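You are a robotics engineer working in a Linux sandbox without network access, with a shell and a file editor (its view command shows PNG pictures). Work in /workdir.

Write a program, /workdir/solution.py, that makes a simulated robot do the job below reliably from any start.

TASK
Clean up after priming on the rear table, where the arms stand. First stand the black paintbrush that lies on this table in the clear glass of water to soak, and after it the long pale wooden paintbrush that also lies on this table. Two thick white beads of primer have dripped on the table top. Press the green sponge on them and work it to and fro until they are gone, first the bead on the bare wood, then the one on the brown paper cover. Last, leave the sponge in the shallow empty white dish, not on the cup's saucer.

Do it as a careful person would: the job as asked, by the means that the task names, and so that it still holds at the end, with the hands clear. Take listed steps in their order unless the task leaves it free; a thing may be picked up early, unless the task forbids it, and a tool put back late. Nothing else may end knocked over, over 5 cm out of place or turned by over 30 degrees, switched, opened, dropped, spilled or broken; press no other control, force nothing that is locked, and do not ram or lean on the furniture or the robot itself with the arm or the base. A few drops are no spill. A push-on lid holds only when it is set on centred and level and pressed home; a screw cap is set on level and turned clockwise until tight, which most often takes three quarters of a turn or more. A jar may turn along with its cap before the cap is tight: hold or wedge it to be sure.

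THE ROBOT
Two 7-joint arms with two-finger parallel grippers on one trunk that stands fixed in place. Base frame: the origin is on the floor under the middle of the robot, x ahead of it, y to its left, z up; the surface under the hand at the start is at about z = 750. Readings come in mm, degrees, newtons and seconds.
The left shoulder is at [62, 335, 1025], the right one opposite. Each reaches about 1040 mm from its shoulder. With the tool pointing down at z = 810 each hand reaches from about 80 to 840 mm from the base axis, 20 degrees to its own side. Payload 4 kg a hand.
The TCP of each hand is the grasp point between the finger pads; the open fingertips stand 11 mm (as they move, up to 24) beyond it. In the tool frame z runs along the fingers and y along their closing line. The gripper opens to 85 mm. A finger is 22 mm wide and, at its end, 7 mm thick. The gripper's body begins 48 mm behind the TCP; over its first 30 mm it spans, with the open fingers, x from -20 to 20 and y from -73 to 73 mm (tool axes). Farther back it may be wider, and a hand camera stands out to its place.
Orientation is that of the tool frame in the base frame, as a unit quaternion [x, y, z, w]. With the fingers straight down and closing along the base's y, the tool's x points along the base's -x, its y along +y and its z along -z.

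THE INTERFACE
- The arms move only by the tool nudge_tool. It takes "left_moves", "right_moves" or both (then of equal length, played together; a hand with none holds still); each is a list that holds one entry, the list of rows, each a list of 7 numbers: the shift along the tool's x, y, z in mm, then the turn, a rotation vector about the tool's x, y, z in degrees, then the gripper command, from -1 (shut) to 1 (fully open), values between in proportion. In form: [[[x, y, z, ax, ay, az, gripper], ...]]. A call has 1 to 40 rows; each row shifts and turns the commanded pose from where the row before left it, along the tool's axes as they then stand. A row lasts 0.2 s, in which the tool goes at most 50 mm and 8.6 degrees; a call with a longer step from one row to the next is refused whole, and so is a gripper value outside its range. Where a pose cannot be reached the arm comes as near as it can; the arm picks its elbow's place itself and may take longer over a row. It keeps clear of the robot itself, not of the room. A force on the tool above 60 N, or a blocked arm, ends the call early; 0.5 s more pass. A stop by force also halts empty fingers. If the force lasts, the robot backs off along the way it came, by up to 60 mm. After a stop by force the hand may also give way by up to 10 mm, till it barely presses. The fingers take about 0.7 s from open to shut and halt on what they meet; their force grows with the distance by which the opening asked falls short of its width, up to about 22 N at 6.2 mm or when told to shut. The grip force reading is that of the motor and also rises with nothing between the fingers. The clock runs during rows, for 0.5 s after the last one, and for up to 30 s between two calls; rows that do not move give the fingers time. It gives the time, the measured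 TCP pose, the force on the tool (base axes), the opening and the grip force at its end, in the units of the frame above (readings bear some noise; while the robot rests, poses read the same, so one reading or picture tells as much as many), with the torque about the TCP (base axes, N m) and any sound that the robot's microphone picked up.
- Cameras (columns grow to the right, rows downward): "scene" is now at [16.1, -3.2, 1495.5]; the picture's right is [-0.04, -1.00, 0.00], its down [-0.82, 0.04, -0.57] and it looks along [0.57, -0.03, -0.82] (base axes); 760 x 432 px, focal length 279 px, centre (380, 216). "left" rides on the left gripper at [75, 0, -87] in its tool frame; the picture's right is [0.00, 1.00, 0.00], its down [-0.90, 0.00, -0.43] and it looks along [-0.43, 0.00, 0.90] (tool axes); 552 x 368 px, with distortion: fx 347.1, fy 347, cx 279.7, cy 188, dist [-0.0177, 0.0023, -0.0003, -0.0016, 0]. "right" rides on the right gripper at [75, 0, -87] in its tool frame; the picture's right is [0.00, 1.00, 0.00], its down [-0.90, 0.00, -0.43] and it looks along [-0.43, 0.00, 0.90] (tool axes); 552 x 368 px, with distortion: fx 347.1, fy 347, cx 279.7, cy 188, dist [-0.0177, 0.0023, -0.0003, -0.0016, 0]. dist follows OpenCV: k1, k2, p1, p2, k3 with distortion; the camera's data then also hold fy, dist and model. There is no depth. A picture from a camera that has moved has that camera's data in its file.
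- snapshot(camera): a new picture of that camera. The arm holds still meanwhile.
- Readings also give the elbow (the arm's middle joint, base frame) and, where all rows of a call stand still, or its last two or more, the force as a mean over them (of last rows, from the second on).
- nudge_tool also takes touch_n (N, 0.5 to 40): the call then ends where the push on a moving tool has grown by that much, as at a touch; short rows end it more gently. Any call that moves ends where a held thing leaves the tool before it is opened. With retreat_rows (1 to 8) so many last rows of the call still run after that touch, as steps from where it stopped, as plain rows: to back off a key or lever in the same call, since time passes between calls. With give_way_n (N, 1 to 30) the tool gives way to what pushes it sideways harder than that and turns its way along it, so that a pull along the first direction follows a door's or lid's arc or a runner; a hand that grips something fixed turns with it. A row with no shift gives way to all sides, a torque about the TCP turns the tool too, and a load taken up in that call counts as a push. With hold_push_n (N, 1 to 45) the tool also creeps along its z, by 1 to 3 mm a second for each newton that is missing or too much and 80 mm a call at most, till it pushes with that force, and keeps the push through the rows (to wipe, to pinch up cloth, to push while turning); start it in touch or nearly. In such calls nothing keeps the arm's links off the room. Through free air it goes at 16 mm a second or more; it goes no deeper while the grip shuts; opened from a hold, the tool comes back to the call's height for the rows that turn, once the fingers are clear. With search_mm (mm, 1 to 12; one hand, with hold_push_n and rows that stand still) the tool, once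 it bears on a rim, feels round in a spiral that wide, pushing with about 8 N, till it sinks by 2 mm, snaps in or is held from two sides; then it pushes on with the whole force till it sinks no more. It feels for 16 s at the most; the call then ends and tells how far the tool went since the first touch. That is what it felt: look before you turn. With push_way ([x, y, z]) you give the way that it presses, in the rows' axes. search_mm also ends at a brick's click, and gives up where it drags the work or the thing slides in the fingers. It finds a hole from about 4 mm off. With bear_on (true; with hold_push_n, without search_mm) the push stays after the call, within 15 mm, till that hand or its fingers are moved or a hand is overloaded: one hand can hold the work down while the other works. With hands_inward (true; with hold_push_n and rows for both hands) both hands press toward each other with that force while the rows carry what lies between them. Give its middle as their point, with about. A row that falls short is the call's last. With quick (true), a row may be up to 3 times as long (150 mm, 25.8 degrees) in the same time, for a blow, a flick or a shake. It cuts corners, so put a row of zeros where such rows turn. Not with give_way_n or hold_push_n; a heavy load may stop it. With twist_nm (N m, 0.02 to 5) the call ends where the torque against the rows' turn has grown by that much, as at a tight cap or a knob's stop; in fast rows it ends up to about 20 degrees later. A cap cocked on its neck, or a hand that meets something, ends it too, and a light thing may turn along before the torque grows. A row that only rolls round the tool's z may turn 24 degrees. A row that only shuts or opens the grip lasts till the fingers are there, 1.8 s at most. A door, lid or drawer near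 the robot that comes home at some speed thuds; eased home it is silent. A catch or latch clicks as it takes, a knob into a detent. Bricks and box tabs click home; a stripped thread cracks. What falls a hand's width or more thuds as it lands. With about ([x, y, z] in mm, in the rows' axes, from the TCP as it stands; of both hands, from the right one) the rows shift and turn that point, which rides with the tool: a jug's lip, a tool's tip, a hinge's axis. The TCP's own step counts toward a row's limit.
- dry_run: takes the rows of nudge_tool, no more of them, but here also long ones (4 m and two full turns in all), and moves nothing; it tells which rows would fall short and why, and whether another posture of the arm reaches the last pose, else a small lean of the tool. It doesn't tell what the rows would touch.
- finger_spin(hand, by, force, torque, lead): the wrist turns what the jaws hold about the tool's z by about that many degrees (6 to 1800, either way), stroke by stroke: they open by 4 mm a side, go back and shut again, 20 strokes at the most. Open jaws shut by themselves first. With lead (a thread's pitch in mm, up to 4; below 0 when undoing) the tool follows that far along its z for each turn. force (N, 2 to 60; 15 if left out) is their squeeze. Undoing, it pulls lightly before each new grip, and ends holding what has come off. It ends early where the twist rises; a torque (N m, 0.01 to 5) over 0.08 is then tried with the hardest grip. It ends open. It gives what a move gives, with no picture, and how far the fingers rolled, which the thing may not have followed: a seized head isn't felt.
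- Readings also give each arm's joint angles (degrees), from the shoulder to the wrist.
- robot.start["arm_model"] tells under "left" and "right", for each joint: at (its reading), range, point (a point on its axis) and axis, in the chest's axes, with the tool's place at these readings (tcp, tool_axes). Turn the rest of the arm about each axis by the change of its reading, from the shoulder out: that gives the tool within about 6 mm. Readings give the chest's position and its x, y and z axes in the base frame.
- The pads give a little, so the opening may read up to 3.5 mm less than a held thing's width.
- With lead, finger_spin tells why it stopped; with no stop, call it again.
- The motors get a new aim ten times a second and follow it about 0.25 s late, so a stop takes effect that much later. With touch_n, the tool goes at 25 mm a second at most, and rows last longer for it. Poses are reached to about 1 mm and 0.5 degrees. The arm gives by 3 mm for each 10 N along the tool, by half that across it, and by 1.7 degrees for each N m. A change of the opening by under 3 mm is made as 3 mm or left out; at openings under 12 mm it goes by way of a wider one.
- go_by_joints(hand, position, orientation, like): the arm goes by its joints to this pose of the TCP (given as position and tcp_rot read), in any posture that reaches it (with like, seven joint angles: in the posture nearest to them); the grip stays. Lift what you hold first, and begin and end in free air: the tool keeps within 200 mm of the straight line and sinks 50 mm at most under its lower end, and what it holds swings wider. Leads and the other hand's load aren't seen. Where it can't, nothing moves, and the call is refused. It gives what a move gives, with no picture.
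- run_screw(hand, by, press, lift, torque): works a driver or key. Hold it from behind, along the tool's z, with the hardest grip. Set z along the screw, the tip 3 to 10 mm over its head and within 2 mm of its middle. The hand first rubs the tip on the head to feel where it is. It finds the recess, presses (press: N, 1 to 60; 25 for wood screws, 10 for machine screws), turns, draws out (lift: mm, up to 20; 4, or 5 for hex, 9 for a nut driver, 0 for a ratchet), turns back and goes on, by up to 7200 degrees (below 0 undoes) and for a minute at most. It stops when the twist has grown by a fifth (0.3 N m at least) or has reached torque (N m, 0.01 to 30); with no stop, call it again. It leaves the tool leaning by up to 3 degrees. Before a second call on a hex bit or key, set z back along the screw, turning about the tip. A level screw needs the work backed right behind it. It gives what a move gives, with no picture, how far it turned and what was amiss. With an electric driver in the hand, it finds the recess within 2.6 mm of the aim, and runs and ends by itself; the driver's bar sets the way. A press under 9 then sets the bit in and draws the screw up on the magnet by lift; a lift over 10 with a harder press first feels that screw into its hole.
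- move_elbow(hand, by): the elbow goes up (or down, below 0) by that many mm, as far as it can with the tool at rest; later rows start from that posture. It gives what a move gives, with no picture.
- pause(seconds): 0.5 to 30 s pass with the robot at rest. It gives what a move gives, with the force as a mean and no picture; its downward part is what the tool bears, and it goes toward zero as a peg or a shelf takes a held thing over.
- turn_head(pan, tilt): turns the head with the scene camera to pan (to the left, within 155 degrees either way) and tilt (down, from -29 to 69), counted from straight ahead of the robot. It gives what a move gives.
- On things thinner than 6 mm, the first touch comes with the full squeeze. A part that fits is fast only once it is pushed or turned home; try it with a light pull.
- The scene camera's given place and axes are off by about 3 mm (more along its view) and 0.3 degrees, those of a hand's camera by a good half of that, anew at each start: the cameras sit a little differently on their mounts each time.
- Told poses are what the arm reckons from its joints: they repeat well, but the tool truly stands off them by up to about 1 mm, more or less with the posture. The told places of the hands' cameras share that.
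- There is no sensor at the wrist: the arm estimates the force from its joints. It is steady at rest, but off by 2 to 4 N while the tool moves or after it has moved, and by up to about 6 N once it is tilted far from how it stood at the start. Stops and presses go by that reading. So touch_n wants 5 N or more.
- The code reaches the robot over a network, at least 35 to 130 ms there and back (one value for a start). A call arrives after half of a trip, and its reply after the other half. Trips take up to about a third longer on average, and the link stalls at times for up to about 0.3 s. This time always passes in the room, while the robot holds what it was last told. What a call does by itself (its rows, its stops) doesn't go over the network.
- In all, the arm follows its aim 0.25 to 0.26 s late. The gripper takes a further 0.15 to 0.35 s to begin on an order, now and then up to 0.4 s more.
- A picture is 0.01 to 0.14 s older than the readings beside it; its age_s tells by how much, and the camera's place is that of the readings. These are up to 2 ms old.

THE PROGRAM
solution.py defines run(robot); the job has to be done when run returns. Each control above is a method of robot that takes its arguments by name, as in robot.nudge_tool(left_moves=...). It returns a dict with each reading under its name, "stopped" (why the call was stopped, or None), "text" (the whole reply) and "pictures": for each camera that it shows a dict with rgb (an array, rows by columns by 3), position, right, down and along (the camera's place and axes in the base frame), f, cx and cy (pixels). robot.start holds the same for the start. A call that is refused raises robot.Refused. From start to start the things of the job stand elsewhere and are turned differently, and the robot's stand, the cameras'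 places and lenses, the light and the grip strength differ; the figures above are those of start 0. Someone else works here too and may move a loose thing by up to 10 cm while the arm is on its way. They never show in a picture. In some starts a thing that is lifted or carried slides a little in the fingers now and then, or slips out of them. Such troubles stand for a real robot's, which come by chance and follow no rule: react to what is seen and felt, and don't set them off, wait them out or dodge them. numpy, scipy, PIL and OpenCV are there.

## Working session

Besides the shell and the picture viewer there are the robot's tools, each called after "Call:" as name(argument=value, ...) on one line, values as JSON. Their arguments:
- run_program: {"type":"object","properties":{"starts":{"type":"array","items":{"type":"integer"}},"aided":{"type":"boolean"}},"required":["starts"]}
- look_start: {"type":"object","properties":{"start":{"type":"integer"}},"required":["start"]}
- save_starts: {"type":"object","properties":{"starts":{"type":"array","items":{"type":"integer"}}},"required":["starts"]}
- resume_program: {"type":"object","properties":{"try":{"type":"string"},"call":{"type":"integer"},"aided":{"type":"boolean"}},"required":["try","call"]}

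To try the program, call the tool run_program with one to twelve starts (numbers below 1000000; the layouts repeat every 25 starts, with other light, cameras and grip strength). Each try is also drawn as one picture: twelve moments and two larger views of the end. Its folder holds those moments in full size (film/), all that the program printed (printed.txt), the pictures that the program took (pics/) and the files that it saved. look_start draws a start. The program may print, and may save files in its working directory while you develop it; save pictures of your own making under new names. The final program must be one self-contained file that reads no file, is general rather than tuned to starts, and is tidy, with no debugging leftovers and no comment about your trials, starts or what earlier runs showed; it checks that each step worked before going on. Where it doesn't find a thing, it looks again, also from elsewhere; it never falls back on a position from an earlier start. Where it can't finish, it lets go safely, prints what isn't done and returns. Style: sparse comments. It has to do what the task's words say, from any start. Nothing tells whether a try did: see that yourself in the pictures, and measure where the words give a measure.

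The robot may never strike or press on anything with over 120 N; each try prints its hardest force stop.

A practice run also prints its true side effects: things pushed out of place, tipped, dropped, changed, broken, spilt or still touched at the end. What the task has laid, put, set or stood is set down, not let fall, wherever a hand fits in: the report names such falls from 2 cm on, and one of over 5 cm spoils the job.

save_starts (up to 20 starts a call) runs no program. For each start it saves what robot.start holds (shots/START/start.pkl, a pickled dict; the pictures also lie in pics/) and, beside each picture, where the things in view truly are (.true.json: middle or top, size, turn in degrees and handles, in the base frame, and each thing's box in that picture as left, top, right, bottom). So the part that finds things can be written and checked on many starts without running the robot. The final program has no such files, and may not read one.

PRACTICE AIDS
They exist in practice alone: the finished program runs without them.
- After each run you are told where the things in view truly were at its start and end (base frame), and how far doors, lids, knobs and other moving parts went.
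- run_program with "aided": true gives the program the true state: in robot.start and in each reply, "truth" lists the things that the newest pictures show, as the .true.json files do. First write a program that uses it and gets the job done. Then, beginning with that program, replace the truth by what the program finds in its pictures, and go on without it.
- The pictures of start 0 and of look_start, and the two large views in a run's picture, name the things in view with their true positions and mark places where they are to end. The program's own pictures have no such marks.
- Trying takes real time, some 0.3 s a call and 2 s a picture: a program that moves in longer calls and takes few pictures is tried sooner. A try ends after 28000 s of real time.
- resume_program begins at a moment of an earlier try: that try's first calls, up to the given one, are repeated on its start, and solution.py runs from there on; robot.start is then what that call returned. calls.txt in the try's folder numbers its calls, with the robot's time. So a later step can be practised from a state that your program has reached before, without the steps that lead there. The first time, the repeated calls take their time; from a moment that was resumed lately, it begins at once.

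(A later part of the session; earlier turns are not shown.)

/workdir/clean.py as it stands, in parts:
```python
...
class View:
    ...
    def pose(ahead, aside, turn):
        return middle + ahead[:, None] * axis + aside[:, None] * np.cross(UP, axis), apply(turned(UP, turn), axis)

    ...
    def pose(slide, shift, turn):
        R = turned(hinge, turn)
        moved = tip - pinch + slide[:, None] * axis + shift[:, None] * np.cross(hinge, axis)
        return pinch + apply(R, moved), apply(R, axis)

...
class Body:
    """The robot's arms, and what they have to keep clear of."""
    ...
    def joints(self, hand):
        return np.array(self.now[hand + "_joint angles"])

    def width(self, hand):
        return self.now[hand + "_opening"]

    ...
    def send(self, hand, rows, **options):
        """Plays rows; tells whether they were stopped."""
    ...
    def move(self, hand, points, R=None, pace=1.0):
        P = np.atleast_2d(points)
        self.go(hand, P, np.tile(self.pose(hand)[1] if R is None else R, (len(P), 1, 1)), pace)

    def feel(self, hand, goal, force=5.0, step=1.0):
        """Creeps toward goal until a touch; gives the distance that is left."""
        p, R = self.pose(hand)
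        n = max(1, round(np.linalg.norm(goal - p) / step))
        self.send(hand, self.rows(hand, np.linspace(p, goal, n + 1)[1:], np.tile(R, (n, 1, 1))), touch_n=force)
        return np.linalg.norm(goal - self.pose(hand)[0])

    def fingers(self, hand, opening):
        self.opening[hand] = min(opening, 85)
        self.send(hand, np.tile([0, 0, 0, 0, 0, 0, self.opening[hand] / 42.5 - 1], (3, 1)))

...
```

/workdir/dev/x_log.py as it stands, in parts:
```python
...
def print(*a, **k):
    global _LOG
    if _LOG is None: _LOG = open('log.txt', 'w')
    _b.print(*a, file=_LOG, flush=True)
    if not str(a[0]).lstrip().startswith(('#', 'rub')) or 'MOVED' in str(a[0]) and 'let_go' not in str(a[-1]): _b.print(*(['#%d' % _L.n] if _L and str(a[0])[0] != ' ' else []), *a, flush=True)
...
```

View /workdir/view/a.png

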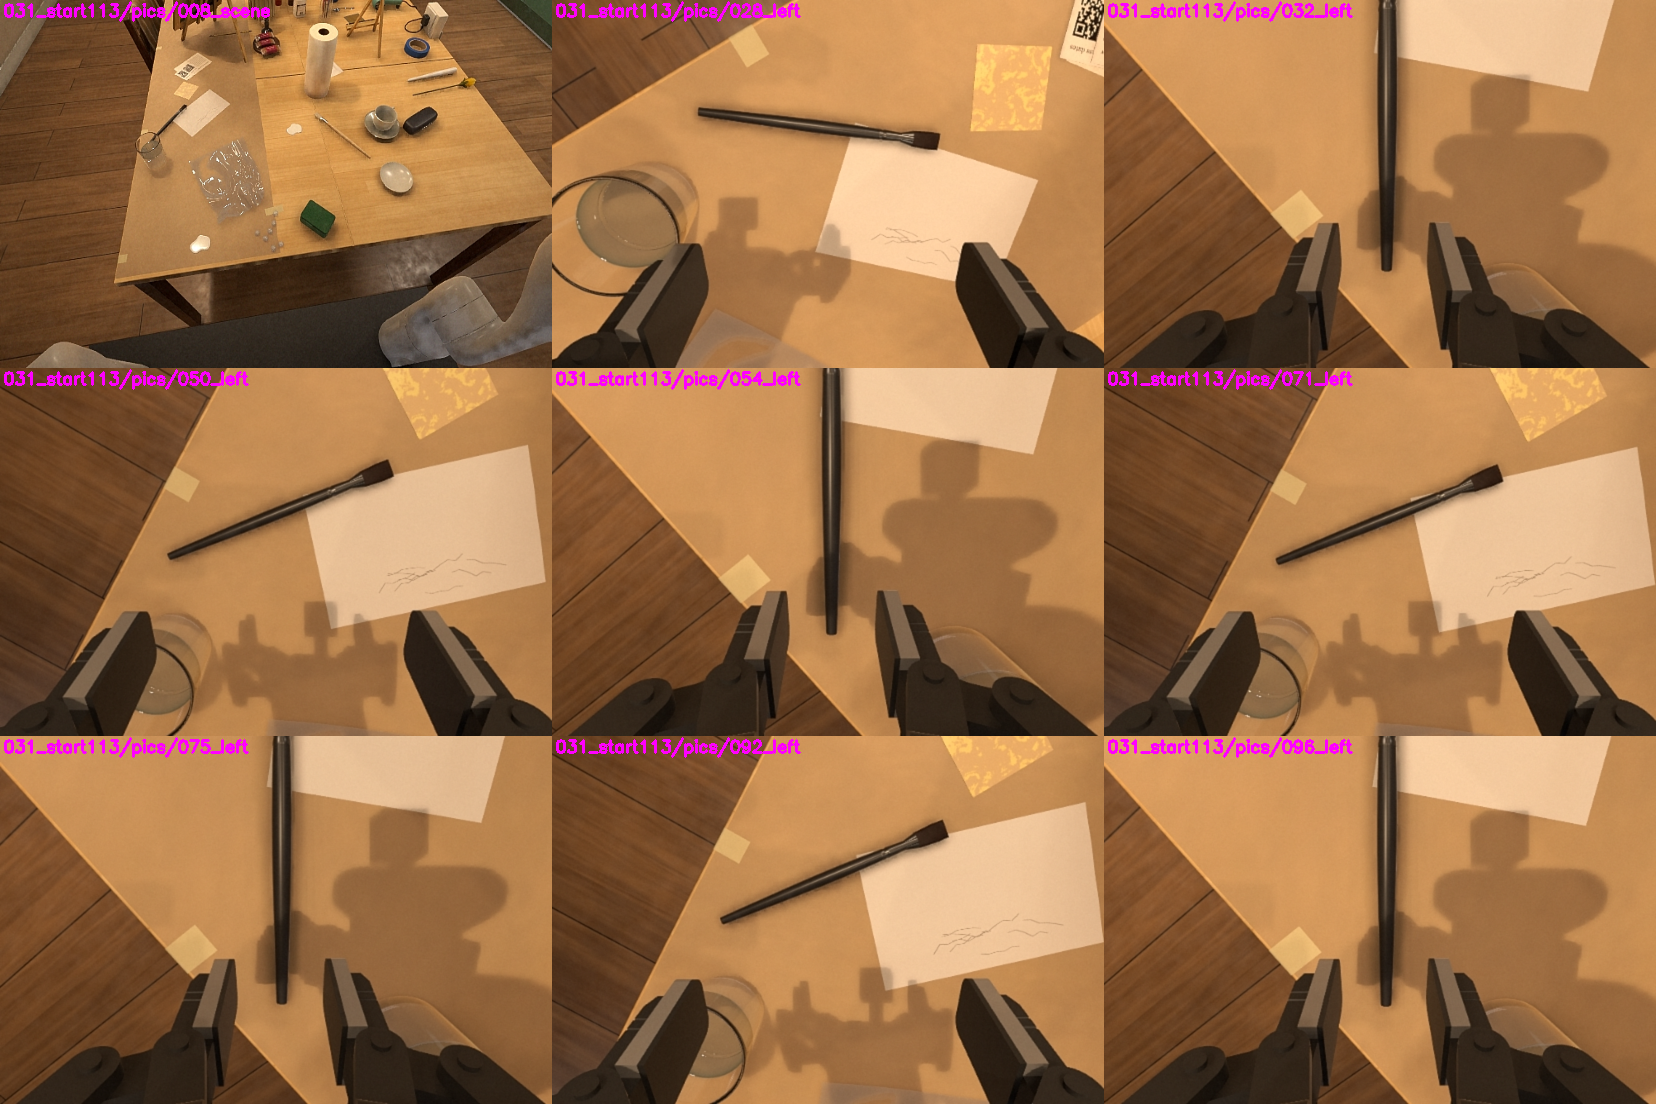

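```bash
cd /workdir; cp clean.py old/clean_v4.py; (cat clean.py; sed -n '1,/^_AM/p' dev/x_resume.py; cat <<'E'
def run(robot):
    robot.start.setdefault('arm_model', _AM)
    body = Body(robot); hand = 'left'; body.opening[hand] = 19
    p0, R = body.pose(hand)
    np.set_printoptions(precision=1, suppress=True)
    print('z', R[:, 2] * 100, 'y', R[:, 1] * 100, body.joints(hand))
    for dip in (0, 1, 2, 0, 1, 2, 0.5, 1.5, 0):
        left = body.feel(hand, p0 + 12 * R[:, 2]); f0 = body.now[hand + '_ft_force']
        p = body.pose(hand)[0]
        if dip:
            body.send(hand, np.array([[0, 0, dip, 0, 0, 0, 19 / 42.5 - 1]]))
        d1, f1 = (body.pose(hand)[0] - p0) @ R[:, 2], body.now[hand + '_ft_force']
        body.fingers(hand, 0)
        w, f2, d2 = body.width(hand), body.now[hand + '_ft_force'], (body.pose(hand)[0] - p0) @ R[:, 2]
        body.now = robot.pause(seconds=1.5)
        print(f'dip {dip} left {left:.1f} F {f0} | at {d1:.1f} F {f1} | w {w} at {d2:.1f} F {f2} | later w {body.width(hand)}')
        if body.width(hand) < 5:
            body.move(hand, p0 - 6 * R[:, 2], R, 0.3)
        body.fingers(hand, 19)
        body.move(hand, p0, R, 0.3)
E
) > solution.py
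```

```text
(no output)
```

Call:
resume_program(try="031_start113", call=27)

```text
start 113: the program ran to its end; ended at 146 s after 52 calls; force stops 0; side effects: none; picture: runs/032_start113/film.png
truly, at the start (base frame, mm): flat paintbrush middle [821.0, 321.0, 755.0], turned -38.0 degrees; brush water glass middle [661.0, 344.0, 796.0], turned -26.0 degrees; bristle paintbrush middle [676.0, -356.0, 756.0], turned 35.0 degrees; sponge middle [376.0, -189.0, 766.0]; drip dish middle [476.0, -494.0, 758.0], turned 73.0 degrees; plastic wrapping film middle [558.0, 80.0, 754.0], its own corners [[720.0, 26.0, 758.0], [642.0, 230.0, 754.0], [404.0, 124.0, 762.0], [475.0, -29.0, 782.0]], 90% lying open
truly, at the end (base frame, mm): flat paintbrush middle [819.0, 323.0, 755.0], turned -37.0 degrees; brush water glass middle [661.0, 344.0, 796.0], turned -26.0 degrees; bristle paintbrush middle [676.0, -356.0, 756.0], turned 35.0 degrees; sponge middle [376.0, -189.0, 766.0]; drip dish middle [476.0, -494.0, 758.0], turned 73.0 degrees; pencil sketch middle [870.0, 189.0, 750.0], its own corners [[989.0, 156.0, 750.0], [847.0, 310.0, 750.0], [751.0, 222.0, 750.0], [893.0, 67.0, 750.0]], 100% lying open; gold leaf backing card middle [997.0, 259.0, 750.0], turned 150.0 degrees; code card middle [1100.0, 272.0, 751.0], turned 140.0 degrees; plastic wrapping film middle [558.0, 80.0, 754.0], its own corners [[720.0, 26.0, 758.0], [642.0, 230.0, 754.0], [404.0, 124.0, 762.0], [475.0, -29.0, 782.0]], 90% lying open; code card middle [1129.0, 251.0, 751.0], turned 142.0 degrees; class leaflet middle [1150.0, 235.0, 750.0], turned 133.0 degrees
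z [ 16.7 -12.  -97.9] y [-61.1 -79.2  -0.7] [ -8.6  66.5 -12.1  44.4   3.8  60.4  40.7]
dip 0 left 4.7 F [-3.3, -2.0, -1.2] | at 7.3 F [-3.3, -2.0, -1.2] | w 0.0 at -0.5 F [-3.7, -3.3, 8.0] | later w 0.0
dip 1 left 5.0 F [-1.8, -2.3, 1.1] | at 7.1 F [-2.5, -2.0, 1.9] | w 9.6 at 6.5 F [-1.6, -2.4, 2.1] | later w 9.6
dip 2 left 4.9 F [-1.0, -2.3, 1.9] | at 7.6 F [-2.5, -2.3, 3.5] | w 9.6 at 5.0 F [-0.7, -1.7, 6.0] | later w 9.6
dip 0 left 4.9 F [-2.0, -2.9, -1.3] | at 7.1 F [-2.0, -2.9, -1.3] | w 9.6 at 5.6 F [-0.9, -1.8, 1.7] | later w 9.6
dip 1 left 4.5 F [-1.4, -2.2, 1.0] | at 7.6 F [-1.9, -2.0, 1.7] | w 9.6 at 6.4 F [-3.5, -2.5, 4.0] | later w 9.6
dip 2 left 4.8 F [-1.1, -4.8, -0.2] | at 7.3 F [-2.0, -4.5, 2.1] | w 9.6 at 6.1 F [-0.9, -3.1, 2.5] | later w 9.6
dip 0.5 left 4.4 F [-3.8, -3.9, -0.1] | at 7.6 F [-3.6, -3.8, 0.6] | w 9.9 at 6.0 F [-3.8, -4.0, 3.0] | later w 9.9
dip 1.5 left 4.7 F [-1.6, -5.0, 1.1] | at 7.3 F [-1.8, -4.9, 2.0] | w 9.9 at 6.7 F [-2.5, -2.9, 4.1] | later w 9.9
dip 0 left 4.8 F [-2.5, -2.6, 0.6] | at 7.2 F [-2.5, -2.6, 0.6] | w 9.6 at 5.5 F [-2.6, -1.6, 2.5] | later w 9.6
```

```bash
cd /workdir; cp solution.py /tmp/dip.py; cp old/clean_v4.py solution.py
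```

```text
(no output)
```

```bash
cd /workdir; (cat clean.py; sed -n '1,/^_AM/p' dev/x_resume.py; cat <<'E'
def run(robot):
    robot.start.setdefault('arm_model', _AM)
    body = Body(robot); hand = 'left'; body.opening[hand] = 19
    p0, R = body.pose(hand)
    np.set_printoptions(precision=1, suppress=True)
    for i, dip in enumerate((2, 0, 0, 2, 2, 0, 0, 3, 3, 0, 0, 1, 1, 0, 0, 3, 3, 2, 2, 0, 0)):
        q = p0 + (0 if i == 0 else (-1) ** i * 1.2) * R[:, 1]
        if i: body.move(hand, q, R, 0.3)
        left = body.feel(hand, q + 12 * R[:, 2]); f0 = body.now[hand + '_ft_force']
        if dip:
            body.send(hand, np.array([[0, 0, dip, 0, 0, 0, 19 / 42.5 - 1]]))
        d1, f1 = (body.pose(hand)[0] - p0) @ R[:, 2], body.now[hand + '_ft_force']
        with suppress(Slip):
            body.fingers(hand, 0)
        w, f2, d2 = body.width(hand), body.now[hand + '_ft_force'], (body.pose(hand)[0] - p0) @ R[:, 2]
        print(f'dip {dip} left {left:.1f} F {f0[2]} | at {d1:.1f} F {f1[2]} | w {w} at {d2:.1f} F {f2[2]}')
        if body.width(hand) < 5:
            body.move(hand, p0 - 6 * R[:, 2], R, 0.3)
        body.fingers(hand, 19)
E
) > solution.py
```

```text
(no output)
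```

Call:
resume_program(try="031_start113", call=27)

```text
start 113: the program crashed; ended at 179 s after 72 calls; force stops 0; side effects: black brush is still touched; picture: runs/033_start113/film.png
truly, at the start (base frame, mm): flat paintbrush middle [821.0, 321.0, 755.0], turned -38.0 degrees; brush water glass middle [661.0, 344.0, 796.0], turned -26.0 degrees; bristle paintbrush middle [676.0, -356.0, 756.0], turned 35.0 degrees; sponge middle [376.0, -189.0, 766.0]; drip dish middle [476.0, -494.0, 758.0], turned 73.0 degrees; plastic wrapping film middle [558.0, 80.0, 754.0], its own corners [[720.0, 26.0, 758.0], [642.0, 230.0, 754.0], [404.0, 124.0, 762.0], [475.0, -29.0, 782.0]], 90% lying open
truly, at the end (base frame, mm): flat paintbrush middle [821.0, 322.0, 755.0], turned -38.0 degrees; brush water glass middle [661.0, 344.0, 796.0], turned -26.0 degrees; bristle paintbrush middle [676.0, -356.0, 756.0], turned 35.0 degrees; sponge middle [376.0, -189.0, 766.0]; drip dish middle [476.0, -494.0, 758.0], turned 73.0 degrees; pencil sketch middle [870.0, 189.0, 750.0], its own corners [[989.0, 154.0, 750.0], [848.0, 310.0, 750.0], [752.0, 223.0, 750.0], [892.0, 67.0, 750.0]], 100% lying open; gold leaf backing card middle [997.0, 259.0, 750.0], turned 150.0 degrees; code card middle [1100.0, 272.0, 751.0], turned 140.0 degrees; plastic wrapping film middle [558.0, 80.0, 754.0], its own corners [[720.0, 26.0, 758.0], [642.0, 230.0, 754.0], [404.0, 124.0, 762.0], [475.0, -29.0, 782.0]], 90% lying open; code card middle [1129.0, 251.0, 751.0], turned 142.0 degrees; class leaflet middle [1150.0, 235.0, 750.0], turned 133.0 degrees
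dip 2 left 4.7 F -0.8 | at 7.3 F 1.1 | w 9.6 at 6.9 F 1.6
dip 0 left 4.4 F 1.1 | at 7.6 F 1.1 | w 9.6 at 7.2 F 1.6
dip 0 left 4.9 F -0.8 | at 7.2 F -0.8 | w 9.6 at 6.1 F 0.9
dip 2 left 4.6 F 2.2 | at 7.5 F 4.0 | w 9.6 at 7.3 F 4.7
dip 2 left 4.5 F -0.5 | at 7.6 F 1.4 | w 9.6 at 7.3 F 2.4
dip 0 left 4.6 F -0.2 | at 7.4 F -0.2 | w 9.6 at 6.8 F 0.7
dip 0 left 4.7 F 1.0 | at 7.3 F 1.0 | w 9.6 at 5.7 F 1.2
dip 3 left 4.6 F 1.6 | at 7.4 F 4.0 | w 9.6 at 6.5 F 5.3
dip 3 left 4.8 F -0.4 | at 7.2 F 3.6 | w 9.6 at 7.1 F 3.9
dip 0 left 4.7 F -0.6 | at 7.3 F -0.6 | w 0.0 at -0.3 F 8.0
dip 0 left 4.6 F -0.4 | at 7.4 F -0.4 | w 9.6 at 6.4 F 1.7
dip 1 left 4.5 F 0.9 | at 7.5 F 1.8 | w 9.6 at 6.9 F 2.1
dip 1 left 4.5 F 1.8 | at 7.5 F 2.6 | w 9.6 at 7.5 F 3.0
dip 0 left 4.7 F 0.9 | at 7.3 F 0.9 | w 9.6 at 6.6 F 2.5
dip 0 left 4.7 F -0.6 | at 7.3 F -0.6 | w 9.6 at 6.7 F 0.6
dip 3 left 4.7 F 0.6 | at 7.7 F 3.9 | w 0.0 at -0.8 F 11.3
Traceback (most recent call last):
  File "solution.py", line 1528, in run
    body.move(hand, p0 - 6 * R[:, 2], R, 0.3)
    ~~~~~~~~~^^^^^^^^^^^^^^^^^^^^^^^^^^^^^^^^
  File "solution.py", line 756, in move
    self.go(hand, P, np.tile(self.pose(hand)[1] if R is None else R, (len(P), 1, 1)), pace)
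    ~~~~~~~^^^^^^^^^^^^^^^^^^^^^^^^^^^^^^^^^^^^^^^^^^^^^^^^^^^^^^^^^^^^^^^^^^^^^^^^^^^^^^^^
  File "solution.py", line 748, in go
    if self.follow(hand, P, R, pace):
       ~~~~~~~~~~~^^^^^^^^^^^^^^^^^^
  File "solution.py", line 744, in follow
    return self.send(hand, self.rows(hand, P, R))
           ~~~~~~~~~^^^^^^^^^^^^^^^^^^^^^^^^^^^^^
  File "solution.py", line 727, in send
    raise Slip("what was held slipped out of the fingers")
<run_path>.Slip: what was held slipped out of the fingers
```

```bash
cd /workdir; cp solution.py /tmp/dip.py; cp old/clean_v4.py solution.py
```

```text
(no output)
```

```bash
cd /workdir; cmp solution.py old/clean_v4.py; cat > /tmp/s.py <<'E'
import glob,re,numpy as np,collections
rows=[]
for f in sorted(glob.glob('runs/00[89]*/log.txt')+glob.glob('runs/01[0-4]*/log.txt')):
    L=open(f).read().split('\n')
    for i,l in enumerate(L):
        m=re.match(r"#\d+ t=\d+ pick (\w+) (\d+) (\{.*\}) z \[(.*?)\] y (-?\d+) fit \S+ tip \[(.*?)\] w (\S+) true \[(.*?)\]",l)
        if not m: continue
        z=np.array(m[4].split(),float); tip=np.array(m[6].split(),float)
        nxt=next((x for x in L[i+1:] if x.startswith(('Done','Trouble')) or ' pick ' in x),'')
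        roll=np.degrees(np.arcsin(int(m[5])/100)); tilt=np.degrees(np.arccos(min(1,-z[2]/100)))
        reach=np.hypot(tip[0],tip[2]-18)
        dark='Done: stand the black' not in '\n'.join(L[:i])
        rows.append((f.split('/')[1],dark,m[2],round(np.sqrt(max(tilt**2-roll**2,0))/12)*12,abs(round(roll/5)*5),round(reach),float(m[7]),nxt[:60] if nxt.startswith('Trouble') else ''))
g=collections.defaultdict(list)
for r in rows: g[(r[1],r[3],r[4])].append(r)
for k in sorted(g):
    v=g[k]; print(k,len(v),'w',np.percentile([r[6] for r in v],[0,50,100]),[(r[0],r[5],r[6],r[7][9:40]) for r in v if r[7]])
print([r for r in rows if int(r[0].split('start')[1])%25==18])
E
python /tmp/s.py
```

```text
(False, 0, 0) 57 w [11.2 12.8 14.3] [('013_start18', 158, 12.8, 'the pale brush is not pinched a'), ('013_start20', 158, 12.8, 'the pale brush is not seen stan')]
(False, 0, 5) 1 w [12.1 12.1 12.1] []
(False, 12, 0) 3 w [10.7 11.6 12.9] []
(True, 0, 0) 41 w [10.4 10.9 11.7] [('008_start7', 143, 10.9, 'the black brush found no way in'), ('009_start34', 144, 10.9, 'what was held slipped out of th'), ('011_start55', 144, 10.8, 'what was held slipped out of th')]
(True, 0, 5) 6 w [10.8 10.8 10.9] []
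(True, 0, 10) 2 w [9.6 9.6 9.6] [('009_start29', 161, 9.6, 'what was held slipped out of th')]
(True, 0, 15) 2 w [10.4 10.6 10.8] []
(True, 0, 20) 2 w [10.4  10.45 10.5 ] []
(True, 0, 25) 1 w [9.9 9.9 9.9] []
(True, 12, 0) 7 w [ 9.6 11.1 11.6] []
(True, 12, 5) 3 w [9.7 9.7 9.9] []
(True, 12, 10) 1 w [9.6 9.6 9.6] []
(True, 24, 0) 1 w [10.4 10.4 10.4] []
[('013_start18', True, '25', 0, 25, 127, 9.9, ''), ('013_start18', True, '10', 12, 5, 126, 9.9, ''), ('013_start18', False, '10', 0, 0, 158, 12.8, 'Trouble: the pale brush is not pinched at the place that was'), ('013_start18', False, '10', 12, 0, 159, 10.7, ''), ('014_start43', True, '10', 12, 5, 143, 9.7, ''), ('014_start43', False, '10', 0, 0, 159, 12.8, ''), ('014_start68', True, '10', 12, 5, 144, 9.7, ''), ('014_start68', False, '10', 0, 0, 157, 12.8, '')]
```

```bash
cd /workdir && cmp solution.py old/clean_v4.py && echo same && wc -l solution.py && python -c "import ast;ast.parse(open('solution.py').read());print('parses')" && grep -nE "open\(|truth|pickle|imwrite|\.save\(" solution.py; grep -n "#" solution.py | head -60; ls runs | tail -8
```

```text
same
1506 solution.py
parses
16:# Lengths are in mm, angles in degrees.
96:# ---------------------------------------------------------------- arm model and paths
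227:# ---------------------------------------------------------------- pictures
290:# ---------------------------------------------------------------- finding things
292:# A brush's axis runs from its bristles to its handle; its outline is the half width along that axis.
355:        # The flat bristles may be seen edge on.
372:        # In the air the pale brush may be lighter or darker than what is behind it, but is of one colour.
569:    # Red is left out: it may be at its limit in bright light.
604:# How each thing is found, the score that makes it sure, its half length and width, and the distance to look from.
623:# ---------------------------------------------------------------- moving
695:            # A path may begin closer than is allowed, if it gets no worse.
858:# ---------------------------------------------------------------- grasps and places
954:# ---------------------------------------------------------------- the job
956:# What a hand holds, and the tool's pose as it took it, from the spot of the table under the thing's middle.
982:    # ---- looking
1075:    # ---- taking and setting down
1140:    # ---- the brushes
1255:                    # Fingers that have narrowed so much are most likely near the thin end of the handle.
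1321:            # A brush that has slid may have swung too, which does not show from the pads' edge.
1336:            # A shadow can pass for a faint brush, so one that was not let go in the glass has to show clearly.
1344:    # ---- the sponge
1400:            # After three rubs, a speck that stays is taken for a mark of the table.
031_start116
031_start117
031_start118
031_start120
031_start121
031_start122
032_start113
033_start113
```

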